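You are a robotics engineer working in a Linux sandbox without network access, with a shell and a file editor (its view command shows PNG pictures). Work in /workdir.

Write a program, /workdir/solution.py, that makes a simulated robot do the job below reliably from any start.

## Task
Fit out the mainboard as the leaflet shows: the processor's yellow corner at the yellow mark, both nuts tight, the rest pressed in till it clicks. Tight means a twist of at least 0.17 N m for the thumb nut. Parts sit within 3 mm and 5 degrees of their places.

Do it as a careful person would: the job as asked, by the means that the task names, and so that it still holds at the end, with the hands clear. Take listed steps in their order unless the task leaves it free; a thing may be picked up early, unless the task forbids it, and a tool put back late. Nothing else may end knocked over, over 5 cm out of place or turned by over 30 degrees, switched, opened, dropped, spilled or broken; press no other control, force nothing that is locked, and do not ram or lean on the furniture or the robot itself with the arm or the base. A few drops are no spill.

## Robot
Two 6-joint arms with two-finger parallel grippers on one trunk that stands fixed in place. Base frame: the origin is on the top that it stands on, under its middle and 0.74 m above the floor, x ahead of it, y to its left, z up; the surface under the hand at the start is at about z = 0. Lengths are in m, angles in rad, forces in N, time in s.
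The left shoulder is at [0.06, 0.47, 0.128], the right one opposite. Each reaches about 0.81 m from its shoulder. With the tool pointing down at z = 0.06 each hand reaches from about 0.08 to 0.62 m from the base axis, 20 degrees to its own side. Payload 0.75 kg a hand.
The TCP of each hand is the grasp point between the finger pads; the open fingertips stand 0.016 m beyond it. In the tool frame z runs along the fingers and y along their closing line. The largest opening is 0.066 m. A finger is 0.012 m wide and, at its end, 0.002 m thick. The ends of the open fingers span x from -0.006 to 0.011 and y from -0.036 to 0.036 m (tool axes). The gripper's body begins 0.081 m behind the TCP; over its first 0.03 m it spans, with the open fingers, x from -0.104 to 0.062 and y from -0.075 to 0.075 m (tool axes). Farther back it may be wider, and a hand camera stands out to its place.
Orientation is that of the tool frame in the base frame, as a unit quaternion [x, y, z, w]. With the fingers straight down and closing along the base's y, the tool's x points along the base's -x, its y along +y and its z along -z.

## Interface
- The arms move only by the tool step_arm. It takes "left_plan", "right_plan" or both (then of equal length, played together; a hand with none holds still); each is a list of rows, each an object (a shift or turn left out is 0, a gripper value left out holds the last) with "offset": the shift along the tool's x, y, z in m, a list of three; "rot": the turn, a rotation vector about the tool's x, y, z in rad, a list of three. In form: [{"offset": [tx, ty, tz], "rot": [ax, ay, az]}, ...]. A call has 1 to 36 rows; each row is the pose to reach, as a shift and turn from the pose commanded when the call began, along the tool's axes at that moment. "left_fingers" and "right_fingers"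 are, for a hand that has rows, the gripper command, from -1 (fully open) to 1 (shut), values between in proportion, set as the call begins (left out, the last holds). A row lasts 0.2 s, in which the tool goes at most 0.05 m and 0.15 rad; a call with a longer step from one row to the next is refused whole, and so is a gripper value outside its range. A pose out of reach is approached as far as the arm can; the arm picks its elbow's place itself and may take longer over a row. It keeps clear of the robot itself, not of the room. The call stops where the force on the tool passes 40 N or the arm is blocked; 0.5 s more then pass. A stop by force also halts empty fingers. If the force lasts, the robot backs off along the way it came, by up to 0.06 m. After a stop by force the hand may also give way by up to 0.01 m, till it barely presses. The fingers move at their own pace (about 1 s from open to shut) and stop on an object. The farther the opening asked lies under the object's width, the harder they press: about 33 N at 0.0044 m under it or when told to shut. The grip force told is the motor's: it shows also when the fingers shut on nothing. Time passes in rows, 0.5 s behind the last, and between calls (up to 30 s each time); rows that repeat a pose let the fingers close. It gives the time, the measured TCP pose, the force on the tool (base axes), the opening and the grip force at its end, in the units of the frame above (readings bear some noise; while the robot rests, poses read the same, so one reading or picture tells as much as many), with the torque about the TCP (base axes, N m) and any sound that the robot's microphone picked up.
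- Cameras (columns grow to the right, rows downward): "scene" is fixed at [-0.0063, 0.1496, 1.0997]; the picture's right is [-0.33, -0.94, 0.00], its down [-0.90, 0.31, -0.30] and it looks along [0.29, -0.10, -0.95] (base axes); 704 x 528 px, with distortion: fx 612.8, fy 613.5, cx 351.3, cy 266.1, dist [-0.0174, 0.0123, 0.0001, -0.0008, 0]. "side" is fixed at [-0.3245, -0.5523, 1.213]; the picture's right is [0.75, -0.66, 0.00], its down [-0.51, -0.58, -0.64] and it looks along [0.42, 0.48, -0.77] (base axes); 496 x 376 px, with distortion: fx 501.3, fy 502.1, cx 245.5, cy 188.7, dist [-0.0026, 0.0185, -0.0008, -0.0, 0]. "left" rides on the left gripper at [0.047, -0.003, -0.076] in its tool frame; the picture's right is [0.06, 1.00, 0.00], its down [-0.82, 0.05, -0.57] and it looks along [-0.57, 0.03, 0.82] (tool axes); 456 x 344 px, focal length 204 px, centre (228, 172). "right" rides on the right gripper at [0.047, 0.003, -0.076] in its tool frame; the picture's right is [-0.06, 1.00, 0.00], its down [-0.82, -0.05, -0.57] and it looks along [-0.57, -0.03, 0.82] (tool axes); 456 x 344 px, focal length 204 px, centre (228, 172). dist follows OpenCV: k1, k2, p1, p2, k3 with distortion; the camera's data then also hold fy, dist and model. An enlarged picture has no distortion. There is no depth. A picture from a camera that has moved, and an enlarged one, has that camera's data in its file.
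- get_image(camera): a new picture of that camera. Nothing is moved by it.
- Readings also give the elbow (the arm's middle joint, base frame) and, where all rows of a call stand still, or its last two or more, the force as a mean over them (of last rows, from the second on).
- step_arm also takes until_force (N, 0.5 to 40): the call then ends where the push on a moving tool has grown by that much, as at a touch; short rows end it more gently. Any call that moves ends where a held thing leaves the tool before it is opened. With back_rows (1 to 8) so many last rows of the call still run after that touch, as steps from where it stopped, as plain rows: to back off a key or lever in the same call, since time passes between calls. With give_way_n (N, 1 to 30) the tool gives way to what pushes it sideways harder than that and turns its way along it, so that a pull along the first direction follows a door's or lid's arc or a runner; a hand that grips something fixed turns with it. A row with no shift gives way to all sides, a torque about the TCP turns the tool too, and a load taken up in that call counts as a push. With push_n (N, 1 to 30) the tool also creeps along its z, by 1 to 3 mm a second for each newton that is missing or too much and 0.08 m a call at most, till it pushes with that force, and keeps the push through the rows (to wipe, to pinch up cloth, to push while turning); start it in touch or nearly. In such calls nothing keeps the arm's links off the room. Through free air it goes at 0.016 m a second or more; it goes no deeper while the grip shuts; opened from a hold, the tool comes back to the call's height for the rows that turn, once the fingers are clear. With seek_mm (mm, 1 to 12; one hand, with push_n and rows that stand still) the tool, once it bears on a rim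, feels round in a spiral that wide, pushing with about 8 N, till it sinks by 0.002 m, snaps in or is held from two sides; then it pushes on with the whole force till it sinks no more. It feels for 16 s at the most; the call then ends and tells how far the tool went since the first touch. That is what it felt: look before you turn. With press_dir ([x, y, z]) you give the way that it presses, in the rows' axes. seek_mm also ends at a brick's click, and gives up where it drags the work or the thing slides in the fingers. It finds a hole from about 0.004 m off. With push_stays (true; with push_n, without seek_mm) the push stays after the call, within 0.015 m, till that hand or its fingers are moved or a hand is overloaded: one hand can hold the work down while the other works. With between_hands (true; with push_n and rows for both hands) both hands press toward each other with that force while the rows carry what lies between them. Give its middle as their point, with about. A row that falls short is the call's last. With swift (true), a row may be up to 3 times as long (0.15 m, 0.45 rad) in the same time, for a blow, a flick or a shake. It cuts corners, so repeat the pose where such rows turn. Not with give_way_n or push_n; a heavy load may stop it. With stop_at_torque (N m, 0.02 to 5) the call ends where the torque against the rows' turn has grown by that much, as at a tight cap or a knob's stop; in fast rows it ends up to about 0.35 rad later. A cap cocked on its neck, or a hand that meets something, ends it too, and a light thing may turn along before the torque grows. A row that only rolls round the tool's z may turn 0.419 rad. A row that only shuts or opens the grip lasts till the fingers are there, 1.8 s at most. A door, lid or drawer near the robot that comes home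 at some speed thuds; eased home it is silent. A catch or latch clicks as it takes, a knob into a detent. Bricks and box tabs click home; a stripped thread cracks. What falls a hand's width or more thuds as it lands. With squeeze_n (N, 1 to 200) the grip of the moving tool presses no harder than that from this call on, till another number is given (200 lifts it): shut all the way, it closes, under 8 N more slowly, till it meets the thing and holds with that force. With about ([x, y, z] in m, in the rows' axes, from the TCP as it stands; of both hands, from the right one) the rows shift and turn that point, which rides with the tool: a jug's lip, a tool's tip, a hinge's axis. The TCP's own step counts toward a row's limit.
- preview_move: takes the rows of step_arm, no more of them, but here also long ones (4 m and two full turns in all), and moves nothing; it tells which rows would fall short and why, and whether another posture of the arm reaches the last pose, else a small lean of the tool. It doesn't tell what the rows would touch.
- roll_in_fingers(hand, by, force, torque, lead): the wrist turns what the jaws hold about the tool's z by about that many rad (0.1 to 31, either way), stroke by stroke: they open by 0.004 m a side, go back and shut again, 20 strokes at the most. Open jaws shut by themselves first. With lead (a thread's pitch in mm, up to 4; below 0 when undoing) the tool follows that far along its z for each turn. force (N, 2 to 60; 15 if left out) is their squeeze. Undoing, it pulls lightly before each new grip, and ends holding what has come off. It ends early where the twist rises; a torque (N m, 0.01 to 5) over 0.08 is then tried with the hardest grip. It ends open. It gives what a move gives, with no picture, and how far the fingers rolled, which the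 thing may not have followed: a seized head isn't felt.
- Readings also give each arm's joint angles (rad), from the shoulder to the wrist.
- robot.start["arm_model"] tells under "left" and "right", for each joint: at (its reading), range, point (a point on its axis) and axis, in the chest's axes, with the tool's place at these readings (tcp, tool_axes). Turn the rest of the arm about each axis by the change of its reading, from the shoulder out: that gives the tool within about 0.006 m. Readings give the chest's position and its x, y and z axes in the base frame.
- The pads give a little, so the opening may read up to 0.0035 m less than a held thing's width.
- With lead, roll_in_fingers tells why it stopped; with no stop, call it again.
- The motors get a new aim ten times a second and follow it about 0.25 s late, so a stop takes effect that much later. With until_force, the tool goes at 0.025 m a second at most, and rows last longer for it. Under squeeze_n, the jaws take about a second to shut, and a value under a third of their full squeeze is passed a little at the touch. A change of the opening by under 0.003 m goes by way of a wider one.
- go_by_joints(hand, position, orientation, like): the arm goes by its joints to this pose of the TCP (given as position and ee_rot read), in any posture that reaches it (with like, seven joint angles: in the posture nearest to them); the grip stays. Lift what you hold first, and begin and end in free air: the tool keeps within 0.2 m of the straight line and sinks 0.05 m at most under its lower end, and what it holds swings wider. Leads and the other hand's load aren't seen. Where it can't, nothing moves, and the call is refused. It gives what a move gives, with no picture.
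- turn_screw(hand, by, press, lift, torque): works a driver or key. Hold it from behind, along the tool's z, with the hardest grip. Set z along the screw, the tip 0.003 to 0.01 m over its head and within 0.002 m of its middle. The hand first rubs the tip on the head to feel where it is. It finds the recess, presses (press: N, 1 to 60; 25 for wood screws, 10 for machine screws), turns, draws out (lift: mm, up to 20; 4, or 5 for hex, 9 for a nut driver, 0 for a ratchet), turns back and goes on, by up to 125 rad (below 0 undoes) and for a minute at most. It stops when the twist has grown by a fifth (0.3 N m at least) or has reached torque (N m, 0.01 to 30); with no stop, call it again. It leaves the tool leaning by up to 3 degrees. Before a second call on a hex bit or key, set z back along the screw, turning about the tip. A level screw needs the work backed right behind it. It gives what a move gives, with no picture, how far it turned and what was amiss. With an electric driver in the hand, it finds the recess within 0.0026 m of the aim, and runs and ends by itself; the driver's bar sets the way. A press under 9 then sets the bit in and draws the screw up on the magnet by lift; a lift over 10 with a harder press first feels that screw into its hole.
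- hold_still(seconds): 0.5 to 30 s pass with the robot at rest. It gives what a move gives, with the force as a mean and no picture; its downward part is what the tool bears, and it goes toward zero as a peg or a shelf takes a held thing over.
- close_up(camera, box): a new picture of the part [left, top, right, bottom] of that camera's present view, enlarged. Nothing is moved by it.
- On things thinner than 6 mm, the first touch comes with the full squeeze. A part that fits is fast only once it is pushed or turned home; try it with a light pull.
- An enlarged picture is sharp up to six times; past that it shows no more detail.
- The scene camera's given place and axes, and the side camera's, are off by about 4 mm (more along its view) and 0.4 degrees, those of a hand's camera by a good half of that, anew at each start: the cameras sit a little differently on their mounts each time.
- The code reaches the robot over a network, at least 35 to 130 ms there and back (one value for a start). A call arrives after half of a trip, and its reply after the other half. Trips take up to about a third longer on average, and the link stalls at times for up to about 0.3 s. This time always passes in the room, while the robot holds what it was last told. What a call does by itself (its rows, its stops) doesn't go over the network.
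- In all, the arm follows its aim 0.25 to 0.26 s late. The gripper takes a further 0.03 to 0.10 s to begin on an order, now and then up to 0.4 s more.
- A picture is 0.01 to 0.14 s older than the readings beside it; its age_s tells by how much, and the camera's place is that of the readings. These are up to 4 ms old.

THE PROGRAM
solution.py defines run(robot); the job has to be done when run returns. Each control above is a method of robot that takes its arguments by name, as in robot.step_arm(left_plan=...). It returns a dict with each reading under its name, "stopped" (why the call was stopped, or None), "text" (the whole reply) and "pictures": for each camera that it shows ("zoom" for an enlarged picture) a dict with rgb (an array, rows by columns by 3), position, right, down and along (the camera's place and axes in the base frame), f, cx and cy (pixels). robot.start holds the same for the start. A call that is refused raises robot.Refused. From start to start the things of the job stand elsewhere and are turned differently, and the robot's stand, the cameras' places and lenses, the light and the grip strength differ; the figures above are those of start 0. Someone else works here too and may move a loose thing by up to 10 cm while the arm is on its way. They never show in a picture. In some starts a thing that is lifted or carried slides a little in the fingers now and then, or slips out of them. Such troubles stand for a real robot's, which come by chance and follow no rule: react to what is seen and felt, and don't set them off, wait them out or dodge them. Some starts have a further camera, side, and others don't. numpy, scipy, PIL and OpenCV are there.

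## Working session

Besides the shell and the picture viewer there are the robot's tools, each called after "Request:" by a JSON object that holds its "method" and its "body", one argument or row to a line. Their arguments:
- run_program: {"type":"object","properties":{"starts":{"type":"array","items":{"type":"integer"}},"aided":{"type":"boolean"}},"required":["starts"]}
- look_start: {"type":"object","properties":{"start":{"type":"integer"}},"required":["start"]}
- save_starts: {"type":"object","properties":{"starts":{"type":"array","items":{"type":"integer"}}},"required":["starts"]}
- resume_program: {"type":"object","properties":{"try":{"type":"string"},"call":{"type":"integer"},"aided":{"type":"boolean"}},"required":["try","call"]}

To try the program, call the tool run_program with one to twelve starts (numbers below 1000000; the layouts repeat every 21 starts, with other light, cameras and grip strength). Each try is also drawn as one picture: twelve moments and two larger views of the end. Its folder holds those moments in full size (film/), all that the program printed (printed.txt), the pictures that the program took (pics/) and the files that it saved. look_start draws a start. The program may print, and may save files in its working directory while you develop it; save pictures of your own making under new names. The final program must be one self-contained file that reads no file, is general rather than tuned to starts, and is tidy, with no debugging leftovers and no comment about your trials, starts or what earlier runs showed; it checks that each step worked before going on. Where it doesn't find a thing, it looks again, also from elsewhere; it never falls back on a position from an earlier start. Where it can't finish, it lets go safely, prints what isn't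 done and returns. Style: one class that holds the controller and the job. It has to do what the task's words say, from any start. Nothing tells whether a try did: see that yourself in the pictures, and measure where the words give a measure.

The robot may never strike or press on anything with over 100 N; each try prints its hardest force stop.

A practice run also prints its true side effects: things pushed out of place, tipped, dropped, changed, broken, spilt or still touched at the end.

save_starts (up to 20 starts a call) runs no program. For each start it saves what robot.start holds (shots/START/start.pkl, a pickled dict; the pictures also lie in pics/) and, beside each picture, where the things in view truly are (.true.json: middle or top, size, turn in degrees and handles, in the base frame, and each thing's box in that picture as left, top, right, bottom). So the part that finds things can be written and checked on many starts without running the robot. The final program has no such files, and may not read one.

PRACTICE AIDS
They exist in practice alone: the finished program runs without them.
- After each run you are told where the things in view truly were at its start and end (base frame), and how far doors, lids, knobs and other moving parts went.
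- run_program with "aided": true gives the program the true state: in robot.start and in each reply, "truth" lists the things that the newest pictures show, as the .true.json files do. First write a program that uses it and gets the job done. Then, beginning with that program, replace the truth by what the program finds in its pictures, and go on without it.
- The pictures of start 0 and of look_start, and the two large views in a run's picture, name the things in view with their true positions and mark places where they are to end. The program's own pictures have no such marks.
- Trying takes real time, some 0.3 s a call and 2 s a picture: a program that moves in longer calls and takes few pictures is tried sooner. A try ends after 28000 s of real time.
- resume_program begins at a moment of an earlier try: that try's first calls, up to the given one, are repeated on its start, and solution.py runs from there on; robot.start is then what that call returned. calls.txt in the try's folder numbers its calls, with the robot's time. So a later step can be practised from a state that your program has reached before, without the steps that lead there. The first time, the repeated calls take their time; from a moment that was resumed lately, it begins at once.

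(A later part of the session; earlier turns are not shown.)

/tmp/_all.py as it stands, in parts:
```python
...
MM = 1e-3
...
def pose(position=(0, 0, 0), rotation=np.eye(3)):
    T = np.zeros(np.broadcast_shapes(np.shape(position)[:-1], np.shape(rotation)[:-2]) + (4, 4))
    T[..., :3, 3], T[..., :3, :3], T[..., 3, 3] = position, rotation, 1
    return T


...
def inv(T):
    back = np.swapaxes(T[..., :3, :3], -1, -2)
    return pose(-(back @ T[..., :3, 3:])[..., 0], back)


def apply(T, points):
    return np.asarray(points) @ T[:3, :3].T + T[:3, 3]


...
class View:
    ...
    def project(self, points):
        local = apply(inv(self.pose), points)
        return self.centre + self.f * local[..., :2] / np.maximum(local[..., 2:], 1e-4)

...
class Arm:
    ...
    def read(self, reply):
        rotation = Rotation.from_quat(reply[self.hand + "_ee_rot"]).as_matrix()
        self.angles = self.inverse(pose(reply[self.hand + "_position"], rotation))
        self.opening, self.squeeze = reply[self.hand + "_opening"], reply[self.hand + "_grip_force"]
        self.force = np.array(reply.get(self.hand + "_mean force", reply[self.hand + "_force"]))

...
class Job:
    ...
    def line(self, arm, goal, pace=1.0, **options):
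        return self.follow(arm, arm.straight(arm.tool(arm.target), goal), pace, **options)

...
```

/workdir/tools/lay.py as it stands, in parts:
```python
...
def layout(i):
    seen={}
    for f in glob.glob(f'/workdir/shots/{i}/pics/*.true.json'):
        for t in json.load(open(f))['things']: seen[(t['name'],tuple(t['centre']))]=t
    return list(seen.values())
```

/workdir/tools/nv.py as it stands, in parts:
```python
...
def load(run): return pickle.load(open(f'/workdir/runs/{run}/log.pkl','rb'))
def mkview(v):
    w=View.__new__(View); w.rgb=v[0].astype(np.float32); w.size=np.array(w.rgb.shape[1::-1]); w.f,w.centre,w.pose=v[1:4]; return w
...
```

```bash
cd /workdir && cat src/g_seeing.py src/h_handling.py src/x_dev.py; cat /tmp/x1.py
```

```text
    # ------------------------------------------------------------ seeing with a hand's camera

    def look(self, arm, points=None):
        """A picture from the hand, enlarged around the points if there are any."""
        view = View(self.robot.get_image(camera=arm.hand)["pictures"][arm.hand], self.tints[arm.hand]) \
            if points is None else self.enlarge(arm.hand, arm.view(), points)
        view.pose = arm.camera()
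        return view

    def enlarge(self, camera, whole, points):
        pixels = np.clip(whole.project(points), 0, whole.size)
        half = whole.size / 2 * np.clip(np.max(np.ptp(pixels, axis=0) / whole.size), 0.2, 1)
        middle = np.clip((pixels.min(0) + pixels.max(0)) / 2, half, whole.size - half)
        box = [int(v) for v in (*(middle - half), *(middle + half))]
        return View(self.robot.close_up(camera=camera, box=box)["pictures"]["zoom"], self.tints[camera])

    def scenery(self, arm, *without):
        """All that may hide or lie behind a thing in the hand's pictures, as (shape, pose) pairs."""
        tool = arm.tool()
        pairs = [(thing.shape, thing.pose) for thing in self.things(*without)]
        if arm.load and arm.load not in without:
            pairs.append((arm.load.shape, tool @ arm.grasp))
        return pairs + [(fingers(arm.opening, 1.5), tool)]

    def sight_board(self, arm, views):
        """Learns the arm's errors from the board. Returns the board's pose as the arm sees it from here."""
        camera, board = arm.camera(), self.board.pose
        there = lever(board[:3, 3] - camera[:3, 3])
        doubt = np.linalg.cholesky(there @ arm.camera_doubt(arm.angles) @ there.T) * 1.5
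        others = self.scenery(arm, self.board)
        fit = Fit(views[:1], BOARD, board, doubt, others, 2000)
        fit = Fit(views, BOARD, fit.pose, spread(3, 1.5), others, 0)
        self.note("board", arm, views, fit, others)
        if fit.score < 0.4:
            return None
        back = np.linalg.inv(there)
        seen = board @ inv(fit.pose) @ camera
        arm.learn(arm.angles, seen, back @ fit.covariance @ back.T)
        for view in views:
            view.pose = arm.camera()
        return arm.camera() @ inv(seen) @ board

    def calibrate(self, arm, count):
        """Looks at the board from postures that tell most about the arm's errors."""
        random = np.random.RandomState(0)
        centre, postures = self.board.pose[:3, 3], []
        while len(postures) < 150:
            back = turn(UP * random.uniform(0, 2 * np.pi)) @ turn((random.uniform(0, 0.7), 0, 0))
            R = back @ turn(UP * random.uniform(0, 2 * np.pi)) @ turn((np.pi + 0.15, 0, 0))
            T = pose(centre + back[:, 2] * random.uniform(0.22, 0.3), R) @ inv(arm.mount)
            angles = arm.solve(T)
            if (arm.room(angles) > 0.15 and abs(angles[3]) < 1.3
                    and self.clearance(apply(T, hand_skin(WIDEST, 15)), 0.06) >= 0.06):
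                postures.append(angles)
        postures = np.array(postures)
        for _ in range(count):
            gain = np.linalg.slogdet(arm.slopes(postures) @ arm.covariance @ np.swapaxes(arm.slopes(postures), 1, 2)
                                     + arm.NOISE)[1]
            best = np.argmax(gain - 1.2 * abs(postures - arm.angles).max(1))
            self.travel(arm, arm.tool(postures[best]), WIDEST)
            self.sight_board(arm, [self.look(arm), self.look(arm, apply(self.board.pose, BOARD.corners * 0.6))])
            postures = np.delete(postures, best, 0)

    def sight_part(self, arm, part, doubt):
        """Finds a lying part anew from close by. Returns whether it is there."""
        views = [self.look(arm, apply(part.pose, part.surroundings))]
        others = self.scenery(arm, part)
        fit = Fit(views, part.shape, part.pose, doubt, others, 1500)
        self.note(part.name, arm, views, fit, others)
        if fit.score > 0.25:
            part.pose = fit.pose
        return fit.score > 0.25

    def sight_load(self, arm, views):
        """Finds how the part sits between the fingers. Returns whether it is there."""
        tool = arm.tool()
        doubt = np.diag([2.5 * MM, 1.5 * MM, 2 * MM, 0.6 * DEG, 2.5 * DEG, 0.6 * DEG])
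        doubt = lever(tool[:3, :3] @ (arm.grasp[:3, 3] - TIP)) @ np.kron(np.eye(2), tool[:3, :3]) @ doubt
        others = self.scenery(arm, arm.load)
        fit = Fit(views, arm.load.shape, tool @ arm.grasp, doubt, others, 800)
        self.note("held " + arm.load.name, arm, views, fit, others)
        if fit.score > 0.25:
            arm.grasp = inv(tool) @ fit.pose
        return fit.score > 0.25

    # ------------------------------------------------------------ handling

    def strain(self, arm, T):
        """How awkward it is to bring the tool down to T; infinite where the arm cannot."""
        angles = arm.solve(T)
        room = np.minimum(arm.room(angles), arm.room(arm.solve(shifted(T, UP * 0.05))))
        return np.where(room > 0.04, abs(angles[..., 3]) + abs(angles[..., 5]) / 4 + 0.1 / (abs(room) + 0.05), np.inf)

    def elbow_room(self, part, T, width):
        """The opening that keeps the fingers best clear of the part and all else at T, and by how much."""
        openings = np.minimum(width + np.array([16, 12, 8, 5]) * MM, WIDEST)
        clear = [min((opening - width) / 2, self.clearance(apply(T, hand_skin(opening, 5)), 8 * MM, part, part.stand))
                 for opening in openings]
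        return openings[np.argmax(clear)], max(clear)

    def choose_grasp(self, arm, part, goals):
        """The best (grasp, width, goal) for taking the part from where it is to one of the goals."""
        grasps, widths, costs = map(np.array, zip(*part.grasps))
        costs = costs + self.strain(arm, part.pose @ grasps)
        costs = np.array([costs + self.strain(arm, goal @ grasps) for goal in goals])
        best, choice = np.inf, None
        for g, k in zip(*np.unravel_index(np.argsort(costs, None)[:150], costs.shape)):
            if costs[g, k] >= best:
                break
            cost = costs[g, k]
            for T in (part.pose, goals[g]):
                clear = self.elbow_room(part, T @ grasps[k], widths[k])[1]
                cost += max(0, 4 * MM - clear) / (2 * MM) if clear > -1.5 * MM else np.inf
            if cost < best:
                best, choice = cost, (grasps[k], widths[k], goals[g])
        return choice

    def pick(self, arm, part, grasp, width):
        opening = self.elbow_room(part, part.pose @ grasp, width)[0]
        self.travel(arm, shifted(part.pose @ grasp, UP * 0.05), WIDEST)
        if not self.sight_part(arm, part, spread(6, 6, 1.5, 0.5)):
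            raise Trouble("it is not where it was seen")
        above = shifted(part.pose @ grasp, UP * (part.shape.high[2] - apply(grasp, TIP)[2] + 6 * MM))
        self.line(arm, above, opening=opening)
        self.sight_part(arm, part, spread(2, 2, 1.5, 0.5))
        self.line(arm, part.pose @ grasp, 0.4)
        self.settle(arm, part.pose @ grasp, 1.0 * MM, 2)
        self.log('at grasp', mmdeg(gap(part.pose @ grasp, arm.tool())))
        self.grip(arm, 0)
        self.log('gripped', arm.opening, arm.squeeze, 'width', width)
        if arm.opening < width - 6 * MM:
            raise Trouble("the fingers shut on nothing")
        arm.load, arm.grasp = part, inv(arm.tool()) @ part.pose
        self.line(arm, shifted(arm.tool(), UP * 0.05), 0.5)

    def line_up(self, arm, seat, height):
        """Brings the load to this height over its seat, by sight. Returns the seat's pose as the arm sees it."""
        part = arm.load
        self.travel(arm, shifted(self.board.pose @ seat, UP * (height + 0.025)) @ inv(arm.grasp))
        for k in range(2):
            near = apply(arm.tool() @ arm.grasp, part.surroundings)
            views = [self.look(arm), self.look(arm, np.vstack([near, apply(self.board.pose @ seat, part.surroundings)]))]
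            old = arm.grasp
            if not self.sight_load(arm, views[1:]):
                raise Trouble("it is no longer in the fingers")
            self.log('grasp change', mmdeg(gap(arm.grasp, old)))
            board = self.sight_board(arm, views)
            if board is None:
                raise Trouble("the board is not where it was seen")
            goal = shifted(board @ seat, UP * height) @ inv(arm.grasp)
            self.log('off', mmdeg(gap(goal, arm.tool())))
            self.line(arm, goal, 0.5)
            self.settle(arm, goal)
        self.log('off', mmdeg(gap(goal, arm.tool())))
        return board @ seat
import pickle, time, os, traceback
np.set_printoptions(precision=2,suppress=True,linewidth=220)
LEAF=Shape([taper(block(0,0,193,420,0,0,"hidden"),block(0,0,8,420,265,265,"hidden"))])
POLE=Shape([disc(0,0,48,0,30,"hidden"),disc(0,0,20,30,500,"hidden")])
def truth_pose(t):
    c=np.array(t['centre']); R=turn(UP*t['yaw']*DEG)@turn([t['tilt']*DEG,0,0])
    return pose(c-R@[0,0,t['size'][2]/2],R)
class Dev(Job):
    def __init__(s,robot):
        super().__init__(robot); s.f=open('log.txt','w'); s.notes=[]; s.n=0; s.t=robot.start['time']; s.calls=[]; s.truth={}; s.quiet=True
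        class R:
            def __getattr__(_,name):
                if name in('start','Refused'): return getattr(robot,name)
                def f(**k):
                    r=getattr(robot,name)(**k); s.n+=1; s.t=r.get('time',s.t); s.last=r
                    for t in r.get('truth') or []: s.truth.setdefault(t['name'],[]).append((s.n,t))
                    return r
                return f
        s.robot=R()
    def log(s,*a): print('[%d %.1f]'%(s.n,s.t),*a,file=s.f,flush=True)
    def call(s,control,**k):
        r=super().call(control,**k)
        s.calls.append((s.n,control,{a:b for a,b in k.items() if 'plan' not in a},s.left.aim.copy(),s.left.angles.copy(),s.left.force,r['text']))
        extra=[l for l in r['text'].splitlines() if not l.startswith(('left_','right_','time','chest','truth','left joints allow','right joints allow','stops so far'))]
        if extra or r['stopped']: s.log('  reply',control,r['stopped'],'|',' '.join(extra)[:400])
        return r
    def note(s,what,arm,views,fit,others):
        s.notes.append(dict(n=s.n,what=what,hand=arm and arm.hand,views=[(np.clip(v.rgb,0,255).astype(np.uint8),v.f,v.centre,v.pose.copy()) for v in views],pose=fit.pose,score=fit.score,
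            others=[([k for k,v in globals().items() if v is sh] or [sh.solids],T) for sh,T in others],tool=arm and arm.tool(),angles=arm and arm.angles,opening=arm and arm.opening))
        s.log('fit',len(s.notes)-1,what,'score %.2f count %d'%(fit.score,fit.count),'sd',np.sqrt(np.diag(fit.covariance))/np.r_[[MM]*3,[DEG]*3])
    def from_truth(s):
        T={}
        import sys; sys.path.insert(0,'/workdir/tools'); from lay import layout
        c=[t for t in s.robot.start['truth'] if t['name'] in('processor cooler','cooler fan','chip heat sink')][0]
        L=[l for l in map(layout,range(20)) if any(norm(np.array(t['centre'])-c['centre'])<.002 and t['name']==c['name'] for t in l)][0]
        for t in L: T.setdefault(t['name'],[]).append(t)
        s.board.pose=truth_pose(T['mainboard test rig'][0]); s.board.pose[2,3]=0
        names={'processor':'processor','cooler':'processor cooler','nut':'thumb nut','beeper':'beeper','fan':'cooler fan','module':'memory module','network card':'network card','sound card':'sound card','sink':'chip heat sink','stick':'boot stick'}
        for p in s.parts:
            n=[v for k,v in names.items() if p.name.endswith(k)][0]
            if T.get(n): p.pose=truth_pose(T[n].pop()); p.true_name=n
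        s.fixtures+=[Thing('leaflet',LEAF,flat_pose(.61,.2)),Thing('pole',POLE,np.eye(4))]
        if s.parts[0].pose is not None: s.fixtures.append(Thing('rest',REST,s.parts[0].pose)); s.parts[0].stand=s.fixtures[-1]
        H=s.parts[-1].pose@pose((-.046,-.03,-.005)); s.fixtures.append(Thing('holder',HOLDER,H))
    def dump(s):
        if "MOCK" in globals(): return
        pickle.dump(dict(notes=s.notes,calls=s.calls,truth=s.truth),open('log.pkl','wb'))
def mmdeg(g): return g/np.r_[[MM]*3,[DEG]*3]
def run(robot):
    s=Dev(robot)
    try: experiment(s)
    except Exception: s.log(traceback.format_exc()); print("CRASH")
    s.dump()

def where(s,a,seat): return mmdeg(gap(inv(seat)@a.tool()@a.grasp,np.eye(4)))
def inspect(s,a,part,seat,tag=''):
    """fit board and the seated part from the present place; log the part's offset from its seat"""
    T=s.board.pose@seat; part.pose=T
    v=[s.look(a),s.look(a,apply(T,part.surroundings))]; B=s.sight_board(a,v)
    if B is None: return
    o=[(sh,B@inv(s.board.pose)@P) for sh,P in s.scenery(a,part)[:-1]]+s.scenery(a,part)[-1:]
    f=Fit(v[1:],part.shape,B@seat,spread(2,2,3,2),o,1500); s.note('seated '+part.name,a,v,f,o)
    s.log('SEATED',tag,part.name,mmdeg(gap(inv(B@seat)@f.pose,np.eye(4)))); return f.pose
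def experiment(s):
    s.from_truth(); a=s.left; rnd=np.random.RandomState(1)
    s.park(s.right); s.calibrate(a,6); s.log('errors',a.errors*1e3)
    for p in s.parts:
        if 'nut' in p.name or p.pose is None or abs(p.pose[2,2])<.9: continue
        try:
            c=s.choose_grasp(a,p,[s.board.pose@x for x in p.seats])
            if c is None: s.log('NO GRASP',p.name); continue
            G,w,goal=c; seat=inv(s.board.pose)@goal; s.log('=====',p.name,'tilt',np.degrees(np.arccos(-G[2,2])))
            s.pick(a,p,G,w)
            S=s.line_up(a,seat,p.travel+.004); n=s.clicks
            at=lambda z,d=(0,0): shifted(S,np.r_[d,z])@inv(a.grasp)
            for k in range(0 if p.name in('processor','heat sink') else 6):
                d=rnd.randn(2)*.0012; s.line(a,at(p.travel+.003,d),.3); h=where(s,a,S)
                s.line(a,at(p.travel-.003,d),.1,free=False); s.log('TRY',h[:3],'->',where(s,a,S),a.force)
                if s.clicks>n: break
            if s.clicks==n:
                s.line(a,at(p.travel+.003),.3); v=[s.look(a),s.look(a,apply(a.tool()@a.grasp,p.surroundings))]; o=a.grasp; s.sight_load(a,v[1:]); s.log('slid',mmdeg(gap(a.grasp,o))); S=s.sight_board(a,v)@seat
                s.settle(a,at(p.travel+.003),tries=6); s.log('DOWN',where(s,a,S)); last=9
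                for z in np.r_[np.linspace(p.travel-.003,-.003,3),-.006,-.01,-.014,-.019,-.024]:
                    s.line(a,at(z),.1,free=False); x=where(s,a,S); s.log('DOWN %.1f'%(z*1e3),x,a.force)
                    if s.clicks>n or (z<-.005 and p.name in('processor','cooler')) or x[2]-z*1e3>26: break
            s.follow(a,[a.angles],free=False); s.log('eased',where(s,a,S),a.force)
            s.grip(a,min(w+.006,WIDEST)); s.log('opened',where(s,a,S),a.force); a.load=None; p.pose=goal; a.anchor()
            s.line(a,shifted(a.tool(),UP*.045),.5); s.grip(a,WIDEST); inspect(s,a,p,seat)
        except Trouble as e:
            s.log('TROUBLE',e); 
            if a.load: return
```

```bash
cd /workdir && cat tools/mock.py tools/nv.py tools/lib.py tools/lg.sh tools/lay.py tools/build.py; cat /tmp/sum.sh; ls runs
```

```text
"""mock.py start... : runs solution.py against a kinematic stand-in (oracle vision, no physics); for logic and planning only"""
import sys, os, pickle, time, glob, json, numpy as np
sys.path.insert(0,'/workdir/tools'); from lay import layout
src=open('/workdir/solution.py').read(); G={'__name__':'sol'}; exec(compile(src,'/workdir/solution.py','exec'),G); globals().update({k:v for k,v in G.items() if k!='__name__'})
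SH={'processor':PROCESSOR,'processor cooler':COOLER,'thumb nut':NUT,'beeper':BEEPER,'cooler fan':FAN,'memory module':MEMORY,'network card':NETWORK_CARD,'sound card':SOUND_CARD,'chip heat sink':SINK,'boot stick':STICK,'mainboard test rig':BOARD,'card holder':HOLDER}
def tpose(t):
    R=turn(UP*t['yaw']*DEG)@turn([t['tilt']*DEG,0,0]); return pose(np.array(t['centre'])-R@[0,0,t['size'][2]/2],R)
class Mock:
    class Refused(Exception): pass
    def __init__(s,i):
        s.start=pickle.load(open(f'/workdir/shots/{i}/start.pkl','rb')); s.start['truth']=layout(i); s.t=0; s.n=0
        s.arm={h:Arm(h,s.start) for h in('left','right')}; s.T={h:a.forward(a.angles) for h,a in s.arm.items()}; s.open={h:.066 for h in s.arm}; s.held={h:None for h in s.arm}
        s.cmd={h:a.forward(a.angles-a.SAG) for h,a in s.arm.items()}
        s.things=[[SH[t['name']],tpose(t),t['name']] for t in s.start['truth'] if t['name'] in SH]
        s.board=[x for x in s.things if x[0] is BOARD][0]; s.board[1][2,3]=0
    def reply(s,text='',stopped=None):
        r={'time':s.t,'stopped':stopped,'text':text}
        for h,T in s.T.items():
            r.update({h+'_position':list(T[:3,3]),h+'_ee_rot':list(Rotation.from_matrix(T[:3,:3]).as_quat()),h+'_opening':s.open[h],h+'_grip_force':30*bool(s.held[h]),h+'_force':[0,0,0],h+'_torque':[0,0,0]})
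        return r
    def put(s,h,T):
        s.T[h]=T
        if s.held[h]: s.held[h][0][1]=T@s.held[h][1]
    def fingers(s,h,o):
        T=s.T[h]
        if s.held[h]:
            if o>s.open[h]: s.held[h]=None; s.open[h]=o
            return
        for x in s.things:
            if x[0] in(BOARD,HOLDER): continue
            L=inv(x[1])@T; w=0
            for dz in(.012,.008):
              for sg in(1,-1):
                far,_=x[0].cast(apply(L,[.002,sg*s.open[h]/2,dz]),np.array([L[:3,:3]@[0,-sg,0]]))
                if far[0]<s.open[h]: w=max(w,2*(s.open[h]/2-far[0]))
            if w>o: s.open[h]=w; s.held[h]=(x,inv(T)@x[1]); return
        s.open[h]=o
    def step_arm(s,**k):
        text=''; stopped=None
        for h in s.arm:
            rows=k.get(h+'_plan')
            if not rows: continue
            if not 1<=len(rows)<=36: raise s.Refused('rows')
            if h+'_fingers' in k: s.fingers(h,.033*(1-k[h+'_fingers']))
            T0=s.cmd[h]; prev=T0; m=3 if k.get('swift') else 1
            for row in rows:
                A=pose(k.get('about',(0,0,0))); T=T0@A@pose(row.get('offset',(0,0,0)),turn(row.get('rot',(0,0,0))))@inv(A); g=gap(inv(prev)@T,np.eye(4))
                if norm(g[:3])>.05*m or (norm(g[3:])>.15*m and not(norm(g[3:5])<1e-3 and abs(g[5])<.419)): raise s.Refused('long step %s'%g)
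                a=s.arm[h]; q=a.inverse(T)
                if (q<a.low).any() or (q>a.high).any() or norm(gap(a.forward(q),T))>1e-3: text='out of reach %s'%q; break
                s.cmd[h]=T; s.put(h,a.forward(np.clip(a.inverse(s.T[h]),q+a.SAG-a.PLAY,q+a.SAG+a.PLAY))); prev=T; s.t+=.2
            if 'push_n' in k: text+=s.push(h)
            if 'until_force' in k: stopped='touch'
        s.t+=.6; return s.reply(text,stopped)
    def push(s,h):
        if s.held[h]:
            P=s.held[h][0][1]
            for p in kit():
                S=s.board[1]@p.seats[0]
                if p.shape is s.held[h][0][0] and norm((S-P)[:2,3])<.004: s.put(h,shifted(s.T[h],UP*(S[2,3]-P[2,3]))); a=s.arm[h]; s.cmd[h]=a.forward(a.inverse(s.T[h])-a.SAG); break
        return 'click'
    def hold_still(s,seconds): s.t+=seconds; return s.reply()
    def roll_in_fingers(s,hand,**k): s.t+=5; s.held[hand]=None; s.open[hand]=.032; return s.reply('the twist rose')
    def pic(s,camera):
        p=dict(s.start['pictures'][camera])
        if camera in s.arm: C=s.T[camera]@s.arm[camera].mount; p.update(position=C[:3,3],right=C[:3,0],down=C[:3,1],along=C[:3,2])
        return p
    def get_image(s,camera): return {'pictures':{camera:s.pic(camera)}}
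    def close_up(s,camera,box): return {'pictures':{'zoom':s.pic(camera)}}
def play(i):
    m=Mock(i)
    class Oracle:
        def __init__(s,views,shape,guess,spread,others=(),tries=0):
            c=[x[1] for x in m.things if x[0] is shape and norm((x[1]-guess)[:3,3])<.03]; s.pose=guess; s.score=.8*bool(c); s.count=99; s.surprise=0; s.covariance=np.diag([.2*MM]*3+[.2*DEG]*3)**2
            if c:
                T=min(c,key=lambda T:norm((T-guess)[:3,3])); n={NUT:12,BEEPER:12,FAN:4,SINK:2,COOLER:2,STICK:2}.get(shape,1)
                s.pose=min((T@flat_pose(0,0,0,2*np.pi*k/n) for k in range(n)),key=lambda T:norm(gap(T,guess)[3:]))
    G['Fit']=Oracle; G['MOCK']=m; os.makedirs(f'/tmp/mock{i}',exist_ok=True); os.chdir(f'/tmp/mock{i}'); t=time.time(); G['run'](m)
    print('mock',i,'sim %.0f s, cpu %.0f s'%(m.t,time.time()-t)); return m
if __name__=='__main__':
    for i in sys.argv[1:]: play(int(i))
"""nv.py run note[:view] ... : overlays of fits -> /tmp/a.png   (env C=cols W=width RAW=1)"""
exec(open('/workdir/tools/lib.py').read())
import os
LEAF=POLE=None
def load(run): return pickle.load(open(f'/workdir/runs/{run}/log.pkl','rb'))
def mkview(v):
    w=View.__new__(View); w.rgb=v[0].astype(np.float32); w.size=np.array(w.rgb.shape[1::-1]); w.f,w.centre,w.pose=v[1:4]; return w
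def shape_of(what):
    for p in kit():
        if what.endswith(p.name): return p.shape
    return {'board':BOARD,'holder':HOLDER}.get(what.split()[-1])
def others_of(n): return [(globals()[k[0]] if isinstance(k[0],str) else Shape(k[0]),T) for k,T in n['others'] if not isinstance(k[0],str) or globals().get(k[0]) is not None]
if __name__=='__main__':
    ims=[];lab=[]; N=None
    for a in sys.argv[1:]:
        if '_start' in a: N=load(a)['notes']; continue
        i,_,j=a.partition(':'); n=N[int(i)]; v=mkview(n['views'][int(j or -1)])
        ims.append(draw(v,[] if os.environ.get('RAW') else [(shape_of(n['what']),n['pose'])],others_of(n))); lab.append('%s %s %.2f'%(i,n['what'],n['score']))
    save(ims,int(os.environ.get('C',3)),w=int(os.environ.get('W',456)),labels=lab)
import glob, pickle, sys, time
open('/tmp/_all.py','w').write(''.join(open(f).read() for f in sorted(glob.glob('/workdir/src/[a-w]_*.py')))); exec(compile(open('/tmp/_all.py').read(),'/tmp/_all.py','exec'))
np.set_printoptions(precision=2,suppress=True,linewidth=200)
def draw(view,items,others=(),k=2,gamma=0.7):
    im=cv2.resize((255*(np.clip(view.rgb,0,255)/255.)**gamma).astype(np.uint8),None,fx=k,fy=k,interpolation=cv2.INTER_CUBIC)
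    for n,(shape,T) in enumerate(items):
        o=Outline(view,shape,T,list(others)+[x for j,x in enumerate(items) if j!=n],3.0)
        if not len(o.points): continue
        off,mer=o.search(3,2); good=(mer*(abs(off)<1.0)).max(1)>0.25
        for p,g in zip(o.pixels,good):
            cv2.circle(im,tuple(np.round((p*k-0.5)*4).astype(int)),2,(0,255,0) if g else (255,0,0),-1,cv2.LINE_8,2)
    return im
def save(ims,cols,out='/tmp/a.png',w=None,labels=None):
    w=w or ims[0].shape[1]; h=w*3//4; o=[]
    for i,im in enumerate(ims):
        s=min(w/im.shape[1],h/im.shape[0]); im=cv2.resize(im,None,fx=s,fy=s,interpolation=cv2.INTER_AREA) if abs(s-1)>.02 else im
        c=np.zeros((h,w,3),np.uint8); c[:im.shape[0],:im.shape[1]]=im[:h,:w,::-1]
        cv2.putText(c,str(labels[i] if labels else i),(4,14),0,.5,(0,0,255),1); o.append(c)
    while len(o)%cols: o.append(o[0]*0)
    cv2.imwrite(out,np.vstack([np.hstack(o[i:i+cols]) for i in range(0,len(o),cols)]))
# lg.sh run pattern [cut] : compact log
grep -E "$2" /workdir/runs/$1/log.txt | grep -v "None | stops so far" | sed 's/^\[\([0-9]*\) [0-9.]*\]/\1/; s/ count [0-9]* sd.*//; s/\([0-9]\.[0-9]\)[0-9]*/\1/g; s/  */ /g; s/\[ /[/g; s/ \]/]/g; s/reply step_arm//; s/the commanded pose is now the measured one//g' | cut -c1-${3:-120}
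import json, numpy as np, glob
def layout(i):
    seen={}
    for f in glob.glob(f'/workdir/shots/{i}/pics/*.true.json'):
        for t in json.load(open(f))['things']: seen[(t['name'],tuple(t['centre']))]=t
    return list(seen.values())
"""build.py [dev file ...]: concatenates src/[a-w]_*.py (+ dev files) into solution.py"""
import glob, sys
def source(): return ''.join(open(f).read() for f in sorted(glob.glob('/workdir/src/[a-w]_*.py')))
if __name__=='__main__':
    text=source()+''.join('\n'+open(f).read() for f in sys.argv[1:])
    compile(text,'solution.py','exec'); open('/workdir/solution.py','w').write(text); print(len(text.splitlines()),'lines')
cd /workdir; OMP_NUM_THREADS=1 python3 tools/mock.py "$@" | grep -v ^mock; for i in "$@"; do echo $i $(grep -E "===|TROU|NO |Error" /tmp/mock$i/log.txt | sed 's/\[[^]]*\]//; s/=====//; s/tilt \([0-9]*\).*/\1/; s/memory module/ram/; s/TROUBLE the fingers.*//') | cut -c1-250; done
002_start0
003_start1
004_start1
005_start11
005_start12
005_start2
005_start4
005_start9
006_start1
006_start3
007_start12
007_start3
007_start7
008_start7
009_start7
010_start0
010_start12
010_start3
010_start7
011_start0
011_start7
012_start0
012_start3
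013_start0
014_start0
014_start4
015_start0
015_start4
016_start0
016_start3
017_start12
017_start4
017_start9
```

View /workdir/start0/pics/000_scene.png

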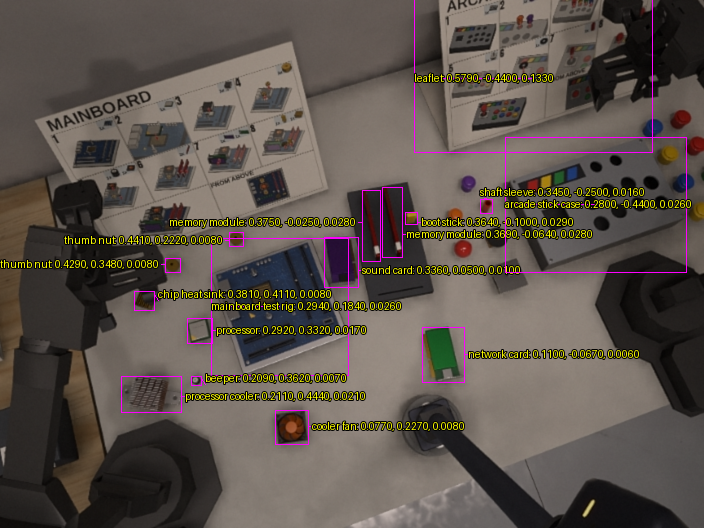

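```bash
cd /workdir && ls runs/017_start4 runs/017_start4/film | head -40; python3 -c "
import sys; sys.path.insert(0,'tools')
from lay import layout
for t in layout(4): print({k:v for k,v in t.items() if k!='box'})
" | cut -c1-260 | head -30; bash tools/lg.sh 017_start4 '====|TRY|DOWN|snap|SEATED|slid' 110 | sed -n 40,110p
```

```text
runs/017_start4:
calls.txt
film
film.png
log.pkl
log.txt
pics
printed.txt
solution.py

runs/017_start4/film:
00_0s.png
01_30s.png
02_56s.png
03_86s.png
04_111s.png
05_145s.png
06_182s.png
07_227s.png
08_283s.png
09_369s.png
10_456s.png
11_558s.png
{'name': 'mainboard test rig', 'centre': [0.269, 0.185, 0.026], 'size': [0.2, 0.2, 0.051], 'yaw': -89.0, 'tilt': 0, 'foot_top_z': [0.0, 0.051]}
{'name': 'processor', 'centre': [0.285, 0.343, 0.017], 'size': [0.038, 0.038, 0.006], 'yaw': -80.0, 'tilt': 0, 'foot_top_z': [0.014, 0.02]}
{'name': 'processor cooler', 'centre': [0.297, 0.481, 0.021], 'size': [0.052, 0.104, 0.042], 'yaw': -97.0, 'tilt': 0, 'foot_top_z': [0.0, 0.043]}
{'name': 'thumb nut', 'centre': [0.473, 0.323, 0.008], 'size': [0.024, 0.024, 0.016], 'yaw': -121.0, 'tilt': 0, 'foot_top_z': [0.0, 0.016]}
{'name': 'thumb nut', 'centre': [0.434, 0.432, 0.008], 'size': [0.024, 0.024, 0.016], 'yaw': 133.0, 'tilt': 0, 'foot_top_z': [0.0, 0.016]}
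{'name': 'cooler fan', 'centre': [0.525, 0.468, 0.008], 'size': [0.05, 0.05, 0.015], 'yaw': 151.0, 'tilt': 0, 'foot_top_z': [0.0, 0.015]}
{'name': 'memory module', 'centre': [0.388, 0.02, 0.028], 'size': [0.007, 0.133, 0.036], 'yaw': -96.0, 'tilt': 0, 'foot_top_z': [0.01, 0.046]}
{'name': 'memory module', 'centre': [0.384, -0.02, 0.028], 'size': [0.007, 0.133, 0.036], 'yaw': -96.0, 'tilt': 0, 'foot_top_z': [0.01, 0.046]}
{'name': 'network card', 'centre': [0.296, 0.0, 0.038], 'size': [0.094, 0.016, 0.056], 'yaw': -96.0, 'tilt': 0, 'foot_top_z': [0.01, 0.066]}
{'name': 'sound card', 'centre': [0.393, -0.106, 0.006], 'size': [0.094, 0.016, 0.056], 'yaw': -180.0, 'tilt': 90, 'foot_top_z': [-0.004, 0.016]}
{'name': 'chip heat sink', 'centre': [0.419, 0.348, 0.008], 'size': [0.028, 0.028, 0.017], 'yaw': 28.0, 'tilt': 0, 'foot_top_z': [0.0, 0.017]}
{'name': 'boot stick', 'centre': [0.38, -0.055, 0.029], 'size': [0.018, 0.008, 0.047], 'yaw': -96.0, 'tilt': 0, 'foot_top_z': [0.005, 0.052]}
{'name': 'beeper', 'centre': [0.072, 0.245, 0.007], 'size': [0.014, 0.014, 0.013], 'yaw': 167.0, 'tilt': 0, 'foot_top_z': [0.0, 0.013]}
{'name': 'card holder', 'centre': [0.355, -0.007, 0.008], 'size': [0.12, 0.224, 0.016], 'yaw': -96.0, 'tilt': 0, 'foot_top_z': [0.0, 0.016]}
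{'name': 'ball top', 'centre': [0.334, -0.145, 0.016], 'size': [0.035, 0.035, 0.032], 'yaw': -96.0, 'tilt': 0, 'foot_top_z': [0.0, 0.032]}
{'name': 'small orange button', 'centre': [0.395, -0.185, 0.015], 'size': [0.028, 0.028, 0.03], 'yaw': -90.0, 'tilt': 0, 'foot_top_z': [0.0, 0.03]}
153 SEATED beeper [0.8 2.7 -0.0 0.0 0. 0.0]
153 ===== fan tilt 0.0
176  None | heard: snap
176 TRY [-1.9 -1.6 8.9] -> [-1.3 -1.0 4.6 0.0 -0.0 0.1] [-1.5 0.3 5.8]
182 SEATED fan [1.2 1.4 4.7 -3.0 2.8 -0.]
182 ===== first memory module tilt 12.0
205 TRY [0.7 0.7 10.0] -> [2.6 2.2 6.9 0.5 -0.5 -0.0] [0.8 0.6 6.8]
207 TRY [-0.9 0.4 8.8] -> [-0.6 0.2 6.4 0.3 -0.2 0.1] [-0.3 1.4 6.2]
209 TRY [-0.7 -1.0 8.3] -> [-0.6 -0.4 6.7 0.0 -0.0 0.2] [-1.7 2.4 6.8]
211 TRY [1.6 0.6 10.1] -> [4.5 0.1 5.2 -0. -0.6 -0.0] [0.8 -1.3 2.3]
213 TRY [1.7 -0.9 8.7] -> [3.7 1.8 8.2 0.5 -0.6 -0.4] [0.7 -0.8 2.3]
215 TRY [1.6 0.7 12.8] -> [2.3 0.7 7.3 0.4 -0.7 -0.1] [0.3 0.2 1.7]
218 slid [0.8 0.2 -0.4 -0.5 1.8 0.3]
223 DOWN [-0.5 0.0 9.0 -0.1 0.2 -0.0]
224 DOWN 3.0 [0.1 0.7 5.9 0.0 0.3 -0.2] [-2.0 2.7 9.0]
225 DOWN 0.0 [0.1 1.0 5.5 0.1 0.2 -0.3] [-3.8 3.7 15.8]
226 DOWN -3.0 [0.3 1.4 4.7 0.3 0.0 -0.2] [-5.0 5.8 18.6]
227 DOWN -6.0 [0.5 1.6 4.6 0.4 -0.1 -0.1] [-5.7 7.3 22.9]
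228 DOWN -10.0 [0.9 2.0 4.5 0.6 -0.2 -0.1] [-9.0 10.8 29.3]
229 DOWN -14.0 [0.9 2.9 3.5 0.8 -0.4 -0.2] [-9.3 12.3 32.2]
230 DOWN -19.0 [1.0 4.4 0.3 1.2 -0.6 0.] [-10.1 15.3 33.6]
231 DOWN -24.0 [0.7 6. -3.9 1.1 -0.9 0.0] [-9.5 15.0 33.3]
237 SEATED first memory module [-0.9 0.1 0.4 0.2 0.1 -0.0]
237 ===== second memory module tilt 0.0
261 TRY [-0.0 2.9 9.3] -> [1.5 4.1 6.4 0.4 -0.4 0.0] [0.5 0.7 5.1]
263 TRY [-0.4 1.2 7.9] -> [-0.2 1.2 7.4 0.0 0.2 0.2] [0.3 3. 5.3]
265 TRY [-1.5 0.1 9.6] -> [-0.6 -0.0 6.2 0.3 -0.3 0.1] [1.6 -1.6 5.3]
267 TRY [0.4 -1.3 9.7] -> [2.3 -0.0 6.4 0.1 -0.4 0.1] [-1.1 0.9 1.6]
269 TRY [-1.6 -0.4 11.2] -> [-0.4 0.3 7.2 0.4 -0.7 -0.0] [0.2 -1.3 3.0]
271 TRY [-1.1 -0.2 10.9] -> [0.8 1.0 7.0 0.3 -0.5 -0.0] [0.5 -0.6 1.5]
274 slid [0.2 0.0 0.0 -0.1 0.7 0.0]
280 DOWN [-0.6 -0.5 9.7 -0.1 0.1 0.0]
281 DOWN 3.0 [1.9 1. 6.7 0.2 -0.3 -0.0] [-0.4 0.3 5.4]
282 DOWN 0.0 [2.2 1.0 6.4 0.2 -0.4 -0.0] [-0.4 0.6 11.3]
283 DOWN -3.0 [2.6 1.6 6.3 0.4 -0.5 -0.0] [-1.6 1.8 16.9]
284 DOWN -6.0 [3.1 1.7 6.2 0.5 -0.9 -0.0] [-2.5 3.4 19.3]
285 DOWN -10.0 [4.3 2.1 6.1 0.6 -1.1 -0.0] [-3.6 5.5 23.3]
286 DOWN -14.0 [5.5 2.9 0.0 0.7 -1.1 -0.0] [-1.7 2.4 18.5]
287 DOWN -19.0 [6.7 3.5 -0.3 1.1 -1.7 -0.0] [-2.6 3.6 25.6]
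288 DOWN -24.0 [7.8 4.5 -0.5 1.3 -2.1 -0.1] [-4.9 5.9 31.3]
294 SEATED second memory module [0.2 0.3 0.4 -0.0 1.2 -1.2]
294 ===== network card tilt 0.0
315 TRY [0.4 -0.1 9.2] -> [-0.3 0.2 6.5 -0.2 -0.0 0.0] [-2.5 3.7 16.3]
317 TRY [-0.4 0.1 6.8] -> [-0.5 0.1 6.8 0.1 0.1 0.0] [1.0 1.8 12.6]
319 TRY [-2.0 0.1 10.3] -> [1.8 0.3 6.8 0.1 -0.3 -0.5] [-1.0 1.7 10.3]
321 TRY [-0.4 0. 9.1] -> [-0.0 0.5 6.7 -0.0 -0.3 -0.5] [-1.8 2.9 10.9]
323 TRY [-0.5 0.2 6.9] -> [-0.4 0.2 7. -0.1 -0.0 -0.2] [-1.4 0.4 5.9]
325 TRY [-0.8 -0.4 11.4] -> [0.8 -0.0 7. 0.2 -0.5 -0.0] [0.2 -0.5 4.3]
328 slid [0.9 0.0 -0.7 -0.0 0.3 -0.3]
331 DOWN [0.6 -0.0 8.8 -0.1 0.0 -0.3]
332 DOWN 3.0 [0.2 0.4 7.3 0.1 -0.1 0.0] [-1.4 2.9 15.2]
333 DOWN 0.0 [0.4 0.6 7.2 0.2 -0.2 0.0] [-2.9 3.3 22.3]
334 DOWN -3.0 [0.9 0.8 7.2 0.3 -0.5 0.0] [-3.8 4.9 27.8]
335 DOWN -6.0 [1.3 1.3 7.1 0.5 -0.6 0.1] [-4.2 7.4 35.]
336 DOWN -10.0 [1.6 1.4 6.9 0.6 -0.6 0.1] [-0.8 -0.2 2.1]
337 DOWN -14.0 [2.4 1.6 6.9 0.8 -1.2 0.1] [-1.3 0.2 2.]
338 DOWN -19.0 [3.3 1.6 6. 0.9 -1.6 0.1] [-0.8 -0.2 -0.1]
339 DOWN -24.0 [4.0 1.5 5.5 1.0 -1.8 0.1] [-0.4 0. 2.3]
345 SEATED network card [1.5 -0.3 1.0 0.0 1.1 -0.0]
345 ===== heat sink tilt 6.0
370 slid [0.0 -0.0 -0.1 -0.1 0.2 0.0]
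373 DOWN [0.4 -0.0 4.8 0.0 -0.0 -0.3]
374  None | heard: snap stops so far: 4, the hardest at 43 N
374 DOWN -1.0 [0.1 -0.6 0.0 -0.1 -0.1 0.0] [-2.3 2.9 7.6]
380 SEATED heat sink [0.0 -0.5 0.6 -2.3 -0.0 -0.2]
380 ===== boot stick tilt 17.9
401 TRY [-0.4 -0.0 12.6] -> [0.1 -0.0 9.3 0.2 -0.3 -0.2] [-0.0 -0.6 3.0]
403 TRY [-2.2 0.3 13.0] -> [1.0 -0.1 9.5 -0.0 -0.0 0.1] [-0.9 0.8 2.9]
405 TRY [-0.5 -0.7 15.0] -> [0.6 1.8 10.6 0.1 -0.4 0.1] [-0.4 -0.8 3.6]
407 TRY [1.7 2.4 14.6] -> [3.3 4.0 10.7 0.2 -0.4 0.3] [0.1 -0.7 2.6]
409 TRY [2.2 0.0 15.7] -> [1.0 -0.1 9.4 0.3 -0.2 0.1] [0.7 -0.0 3.5]
```

```bash
cd /workdir && grep -n "fit " runs/017_start4/log.txt | grep -nE "card|board" | sed -n 1,200p | awk '{print $4,$5,$6,$7,$8,$9}' | tr '\n' ';' | cut -c1-1800; cat tools/rect.py
```

```text
0 board score 0.64 count 1917;1 board score 0.68 count 1828;2 board score 0.78 count 2022;3 board score 0.74 count 2424;4 board score 0.64 count 2346;5 board score 0.74 count 2347;9 board score 0.72 count 1604;11 board score 0.74 count 1158;13 board score 0.72 count 1149;14 board score 0.63 count 1577;19 board score 0.84 count 821;21 board score 0.84 count 912;23 board score 0.82 count 902;24 board score 0.77 count 1187;29 board score 0.70 count 757;31 board score 0.69 count 728;33 board score 0.69 count 739;34 board score 0.77 count 955;39 board score 0.81 count 708;41 board score 0.83 count 663;42 board score 0.79 count 1119;47 board score 0.75 count 620;49 board score 0.68 count 771;51 board score 0.70 count 708;52 board score 0.77 count 1043;57 board score 0.67 count 458;59 board score 0.70 count 434;61 board score 0.71 count 428;62 board score 0.42 count 825;64 network card score 0.72 count;65 network card score 0.71 count;66 held network card score 0.67;67 board score 0.69 count 896;68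 held network card score 0.59;69 board score 0.67 count 841;70 held network card score 0.64;71 board score 0.71 count 845;72 board score 0.51 count 1194;73 seated network card score 0.05;77 board score 0.50 count 999;79 board score 0.42 count 975;81 board score 0.42 count 975;82 board score 0.49 count 1092;87 board score 0.58 count 797;89 board score 0.65 count 827;91 board score 0.69 count 788;92 board score 0.63 count 833;
import pickle, numpy as np, cv2
from scipy.spatial.transform import Rotation as Rot
def proj(p,X):
    d=X-p['position']; z=d@p['along']
    return np.stack([p['cx']+p['f']*(d@p['right'])/z,p['cy']+p['f']*(d@p['down'])/z],-1)
def rect(ps,c,yaw,z,half,res):
    R=Rot.from_euler('z',yaw,degrees=True).as_matrix()
    g=np.arange(-half,half,res)+res/2; X,Y=np.meshgrid(g,-g)
    P=np.stack([X,Y,0*X+z],-1)@R.T+[c[0],c[1],0]
    out=np.zeros(X.shape+(3,),np.uint8)
    for p in ps:
        u=(proj(p,P)-0.5).astype(np.float32); H,W=p['rgb'].shape[:2]
        m=(u[...,0]>1)&(u[...,0]<W-2)&(u[...,1]>1)&(u[...,1]<H-2)
        out[m]=cv2.remap(p['rgb'],u[...,0],u[...,1],cv2.INTER_CUBIC)[m]
    out=(255*(out/255.)**0.7).astype(np.uint8)[:,:,::-1].copy()
    return out
def grid(im,half,res,st):
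    o=im.copy()
    for v in np.arange(-int(half/st),int(half/st)+1)*st:
        k=int(round((v+half)/res)); cv2.line(o,(k,0),(k,len(o)),(0,255,255),1); cv2.line(o,(0,k),(len(o),k),(0,255,255),1)
    im=cv2.addWeighted(im,.8,o,.2,0)
    for v in np.arange(-int(half/st),int(half/st)+1)*st:
        k=int(round((v+half)/res)); cv2.putText(im,'%d'%round(v*1e3),(k-8,12),0,.4,(0,0,255)); cv2.putText(im,'%d'%round(-v*1e3),(0,k+4),0,.4,(0,0,255))
    return im
```

```bash
cd /workdir && C=2 W=700 RAW=1 python3 tools/nv.py 017_start4 70 71:0 64 65
```

```text
(no output)
```

View /tmp/a.png

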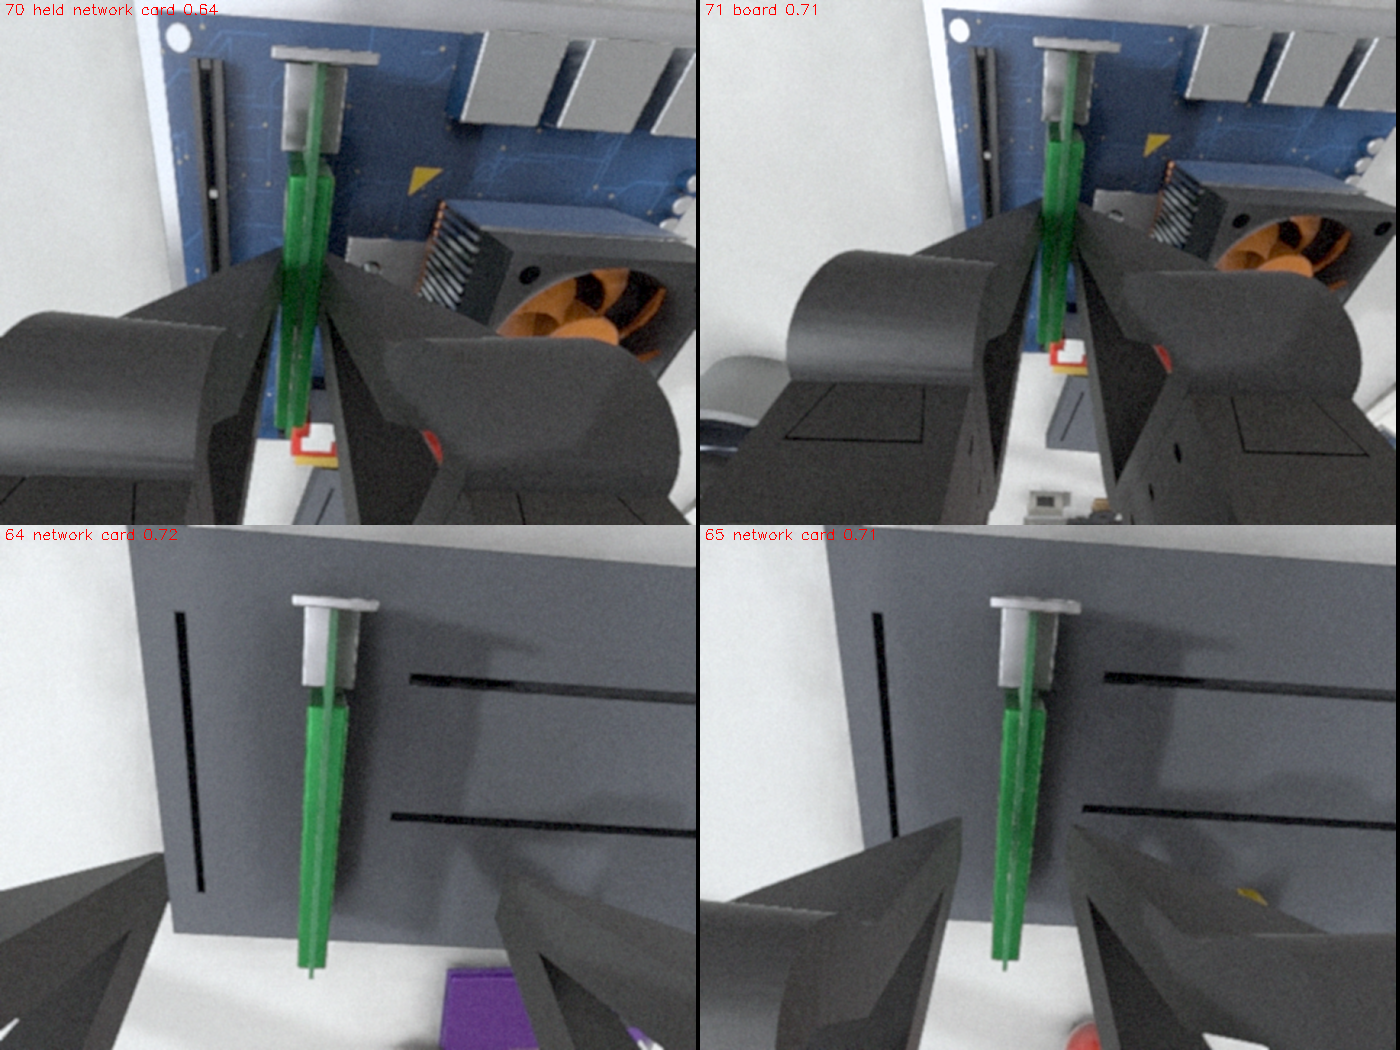

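```bash
cd /workdir && cat > tools/rc.py <<'EOF'
"""rectified views onto a plane of a fitted thing"""
exec(open('/workdir/tools/nv.py').read().split("if __name__")[0])
def rectify(v,T,o,ex,ey,xs,ys,res=0.15,gamma=.6,st=10):
    gx=np.arange(xs[0],xs[1],res); gy=np.arange(ys[1],ys[0],-res); X,Y=np.meshgrid(gx,gy)
    P=(np.array(o)+X[...,None]*np.array(ex)+Y[...,None]*np.array(ey))*MM
    u=(v.project(apply(T,P))-.5).astype(np.float32)
    im=cv2.remap(v.rgb,u[...,0],u[...,1],cv2.INTER_CUBIC); im=(255*(np.clip(im,0,255)/255)**gamma).astype(np.uint8)
    for x in np.arange(np.ceil(xs[0]/2)*2,xs[1],2):
        k=int(round((x-xs[0])/res)); big=x%st==0; cv2.line(im,(k,0),(k,10 if big else 4),(255,255,0),1)
        if big: cv2.putText(im,'%d'%x,(k-8,22),0,.35,(255,255,0))
    for y in np.arange(np.ceil(ys[0]/2)*2,ys[1],2):
        k=int(round((ys[1]-y)/res)); big=y%st==0; cv2.line(im,(0,k),(10 if big else 4,k),(255,255,0),1)
        if big: cv2.putText(im,'%d'%y,(12,k+4),0,.35,(255,255,0))
    return im
def stack(ims,out='/tmp/a.png'):
    w=max(i.shape[1] for i in ims); cv2.imwrite(out,np.vstack([np.pad(i,((0,3),(0,w-i.shape[1]),(0,0))) for i in ims])[:,:,::-1])
EOF
cat > /tmp/t.py <<'EOF'
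exec(open('/workdir/tools/rc.py').read())
N=load('017_start4')['notes']; ims=[]
for i,j in ((2,1),(4,1),(5,1),(71,1)):
    n=N[i]; v=mkview(n['views'][j]); print(i,apply(inv(n['pose']),v.pose[:3,3])*1e3,v.f)
    ims.append(rectify(v,n['pose'],(-36,-76,26.9),(1,0,0),(0,1,0),(-50,50),(-8,8),.1))
S=pickle.load(open('runs/007_start3/shots.pkl','rb'))
for k,x in enumerate(S): print(k,x[0],x[2],end='; ')
stack(ims)
EOF
OMP_NUM_THREADS=1 python3 /tmp/t.py | cut -c1-1500
```

```text
2 [-98.05  40.93 268.12] 673.2
4 [-137.6    26.44  213.6 ] 593.3
5 [-146.83  116.76  235.65] 786.7
71 [-83.91 -53.54 155.16] 253.6
0 left bfull; 1 left b; 2 left b; 3 left b; 4 left b; 5 left bfull; 6 left b; 7 left b; 8 left b; 9 left b; 10 left bfull; 11 left b; 12 left b; 13 left b; 14 left b; 15 left bfull; 16 left b; 17 left b; 18 left b; 19 left b; 20 left bfull; 21 left b; 22 left b; 23 left b; 24 left b; 25 left pfull; 26 left p; 27 left pfull; 28 left p; 29 left pfull; 30 left p; 31 left pfull; 32 left p; 33 left pfull; 34 left p; 35 left pfull; 36 left p; 37 left pfull; 38 left p; 39 left pfull; 40 left p; 41 left pfull; 42 left p; 43 left pfull; 44 left p; 45 left pfull; 46 left p; 47 left pfull; 48 left p; 49 left pfull; 50 left p; 51 left pfull; 52 left p; 53 left pfull; 54 left p; 55 left pfull; 56 left p; 57 left pfull; 58 left p; 59 left pfull; 60 left p; 61 left pfull; 62 left p; 63 left pfull; 64 left p; 
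```

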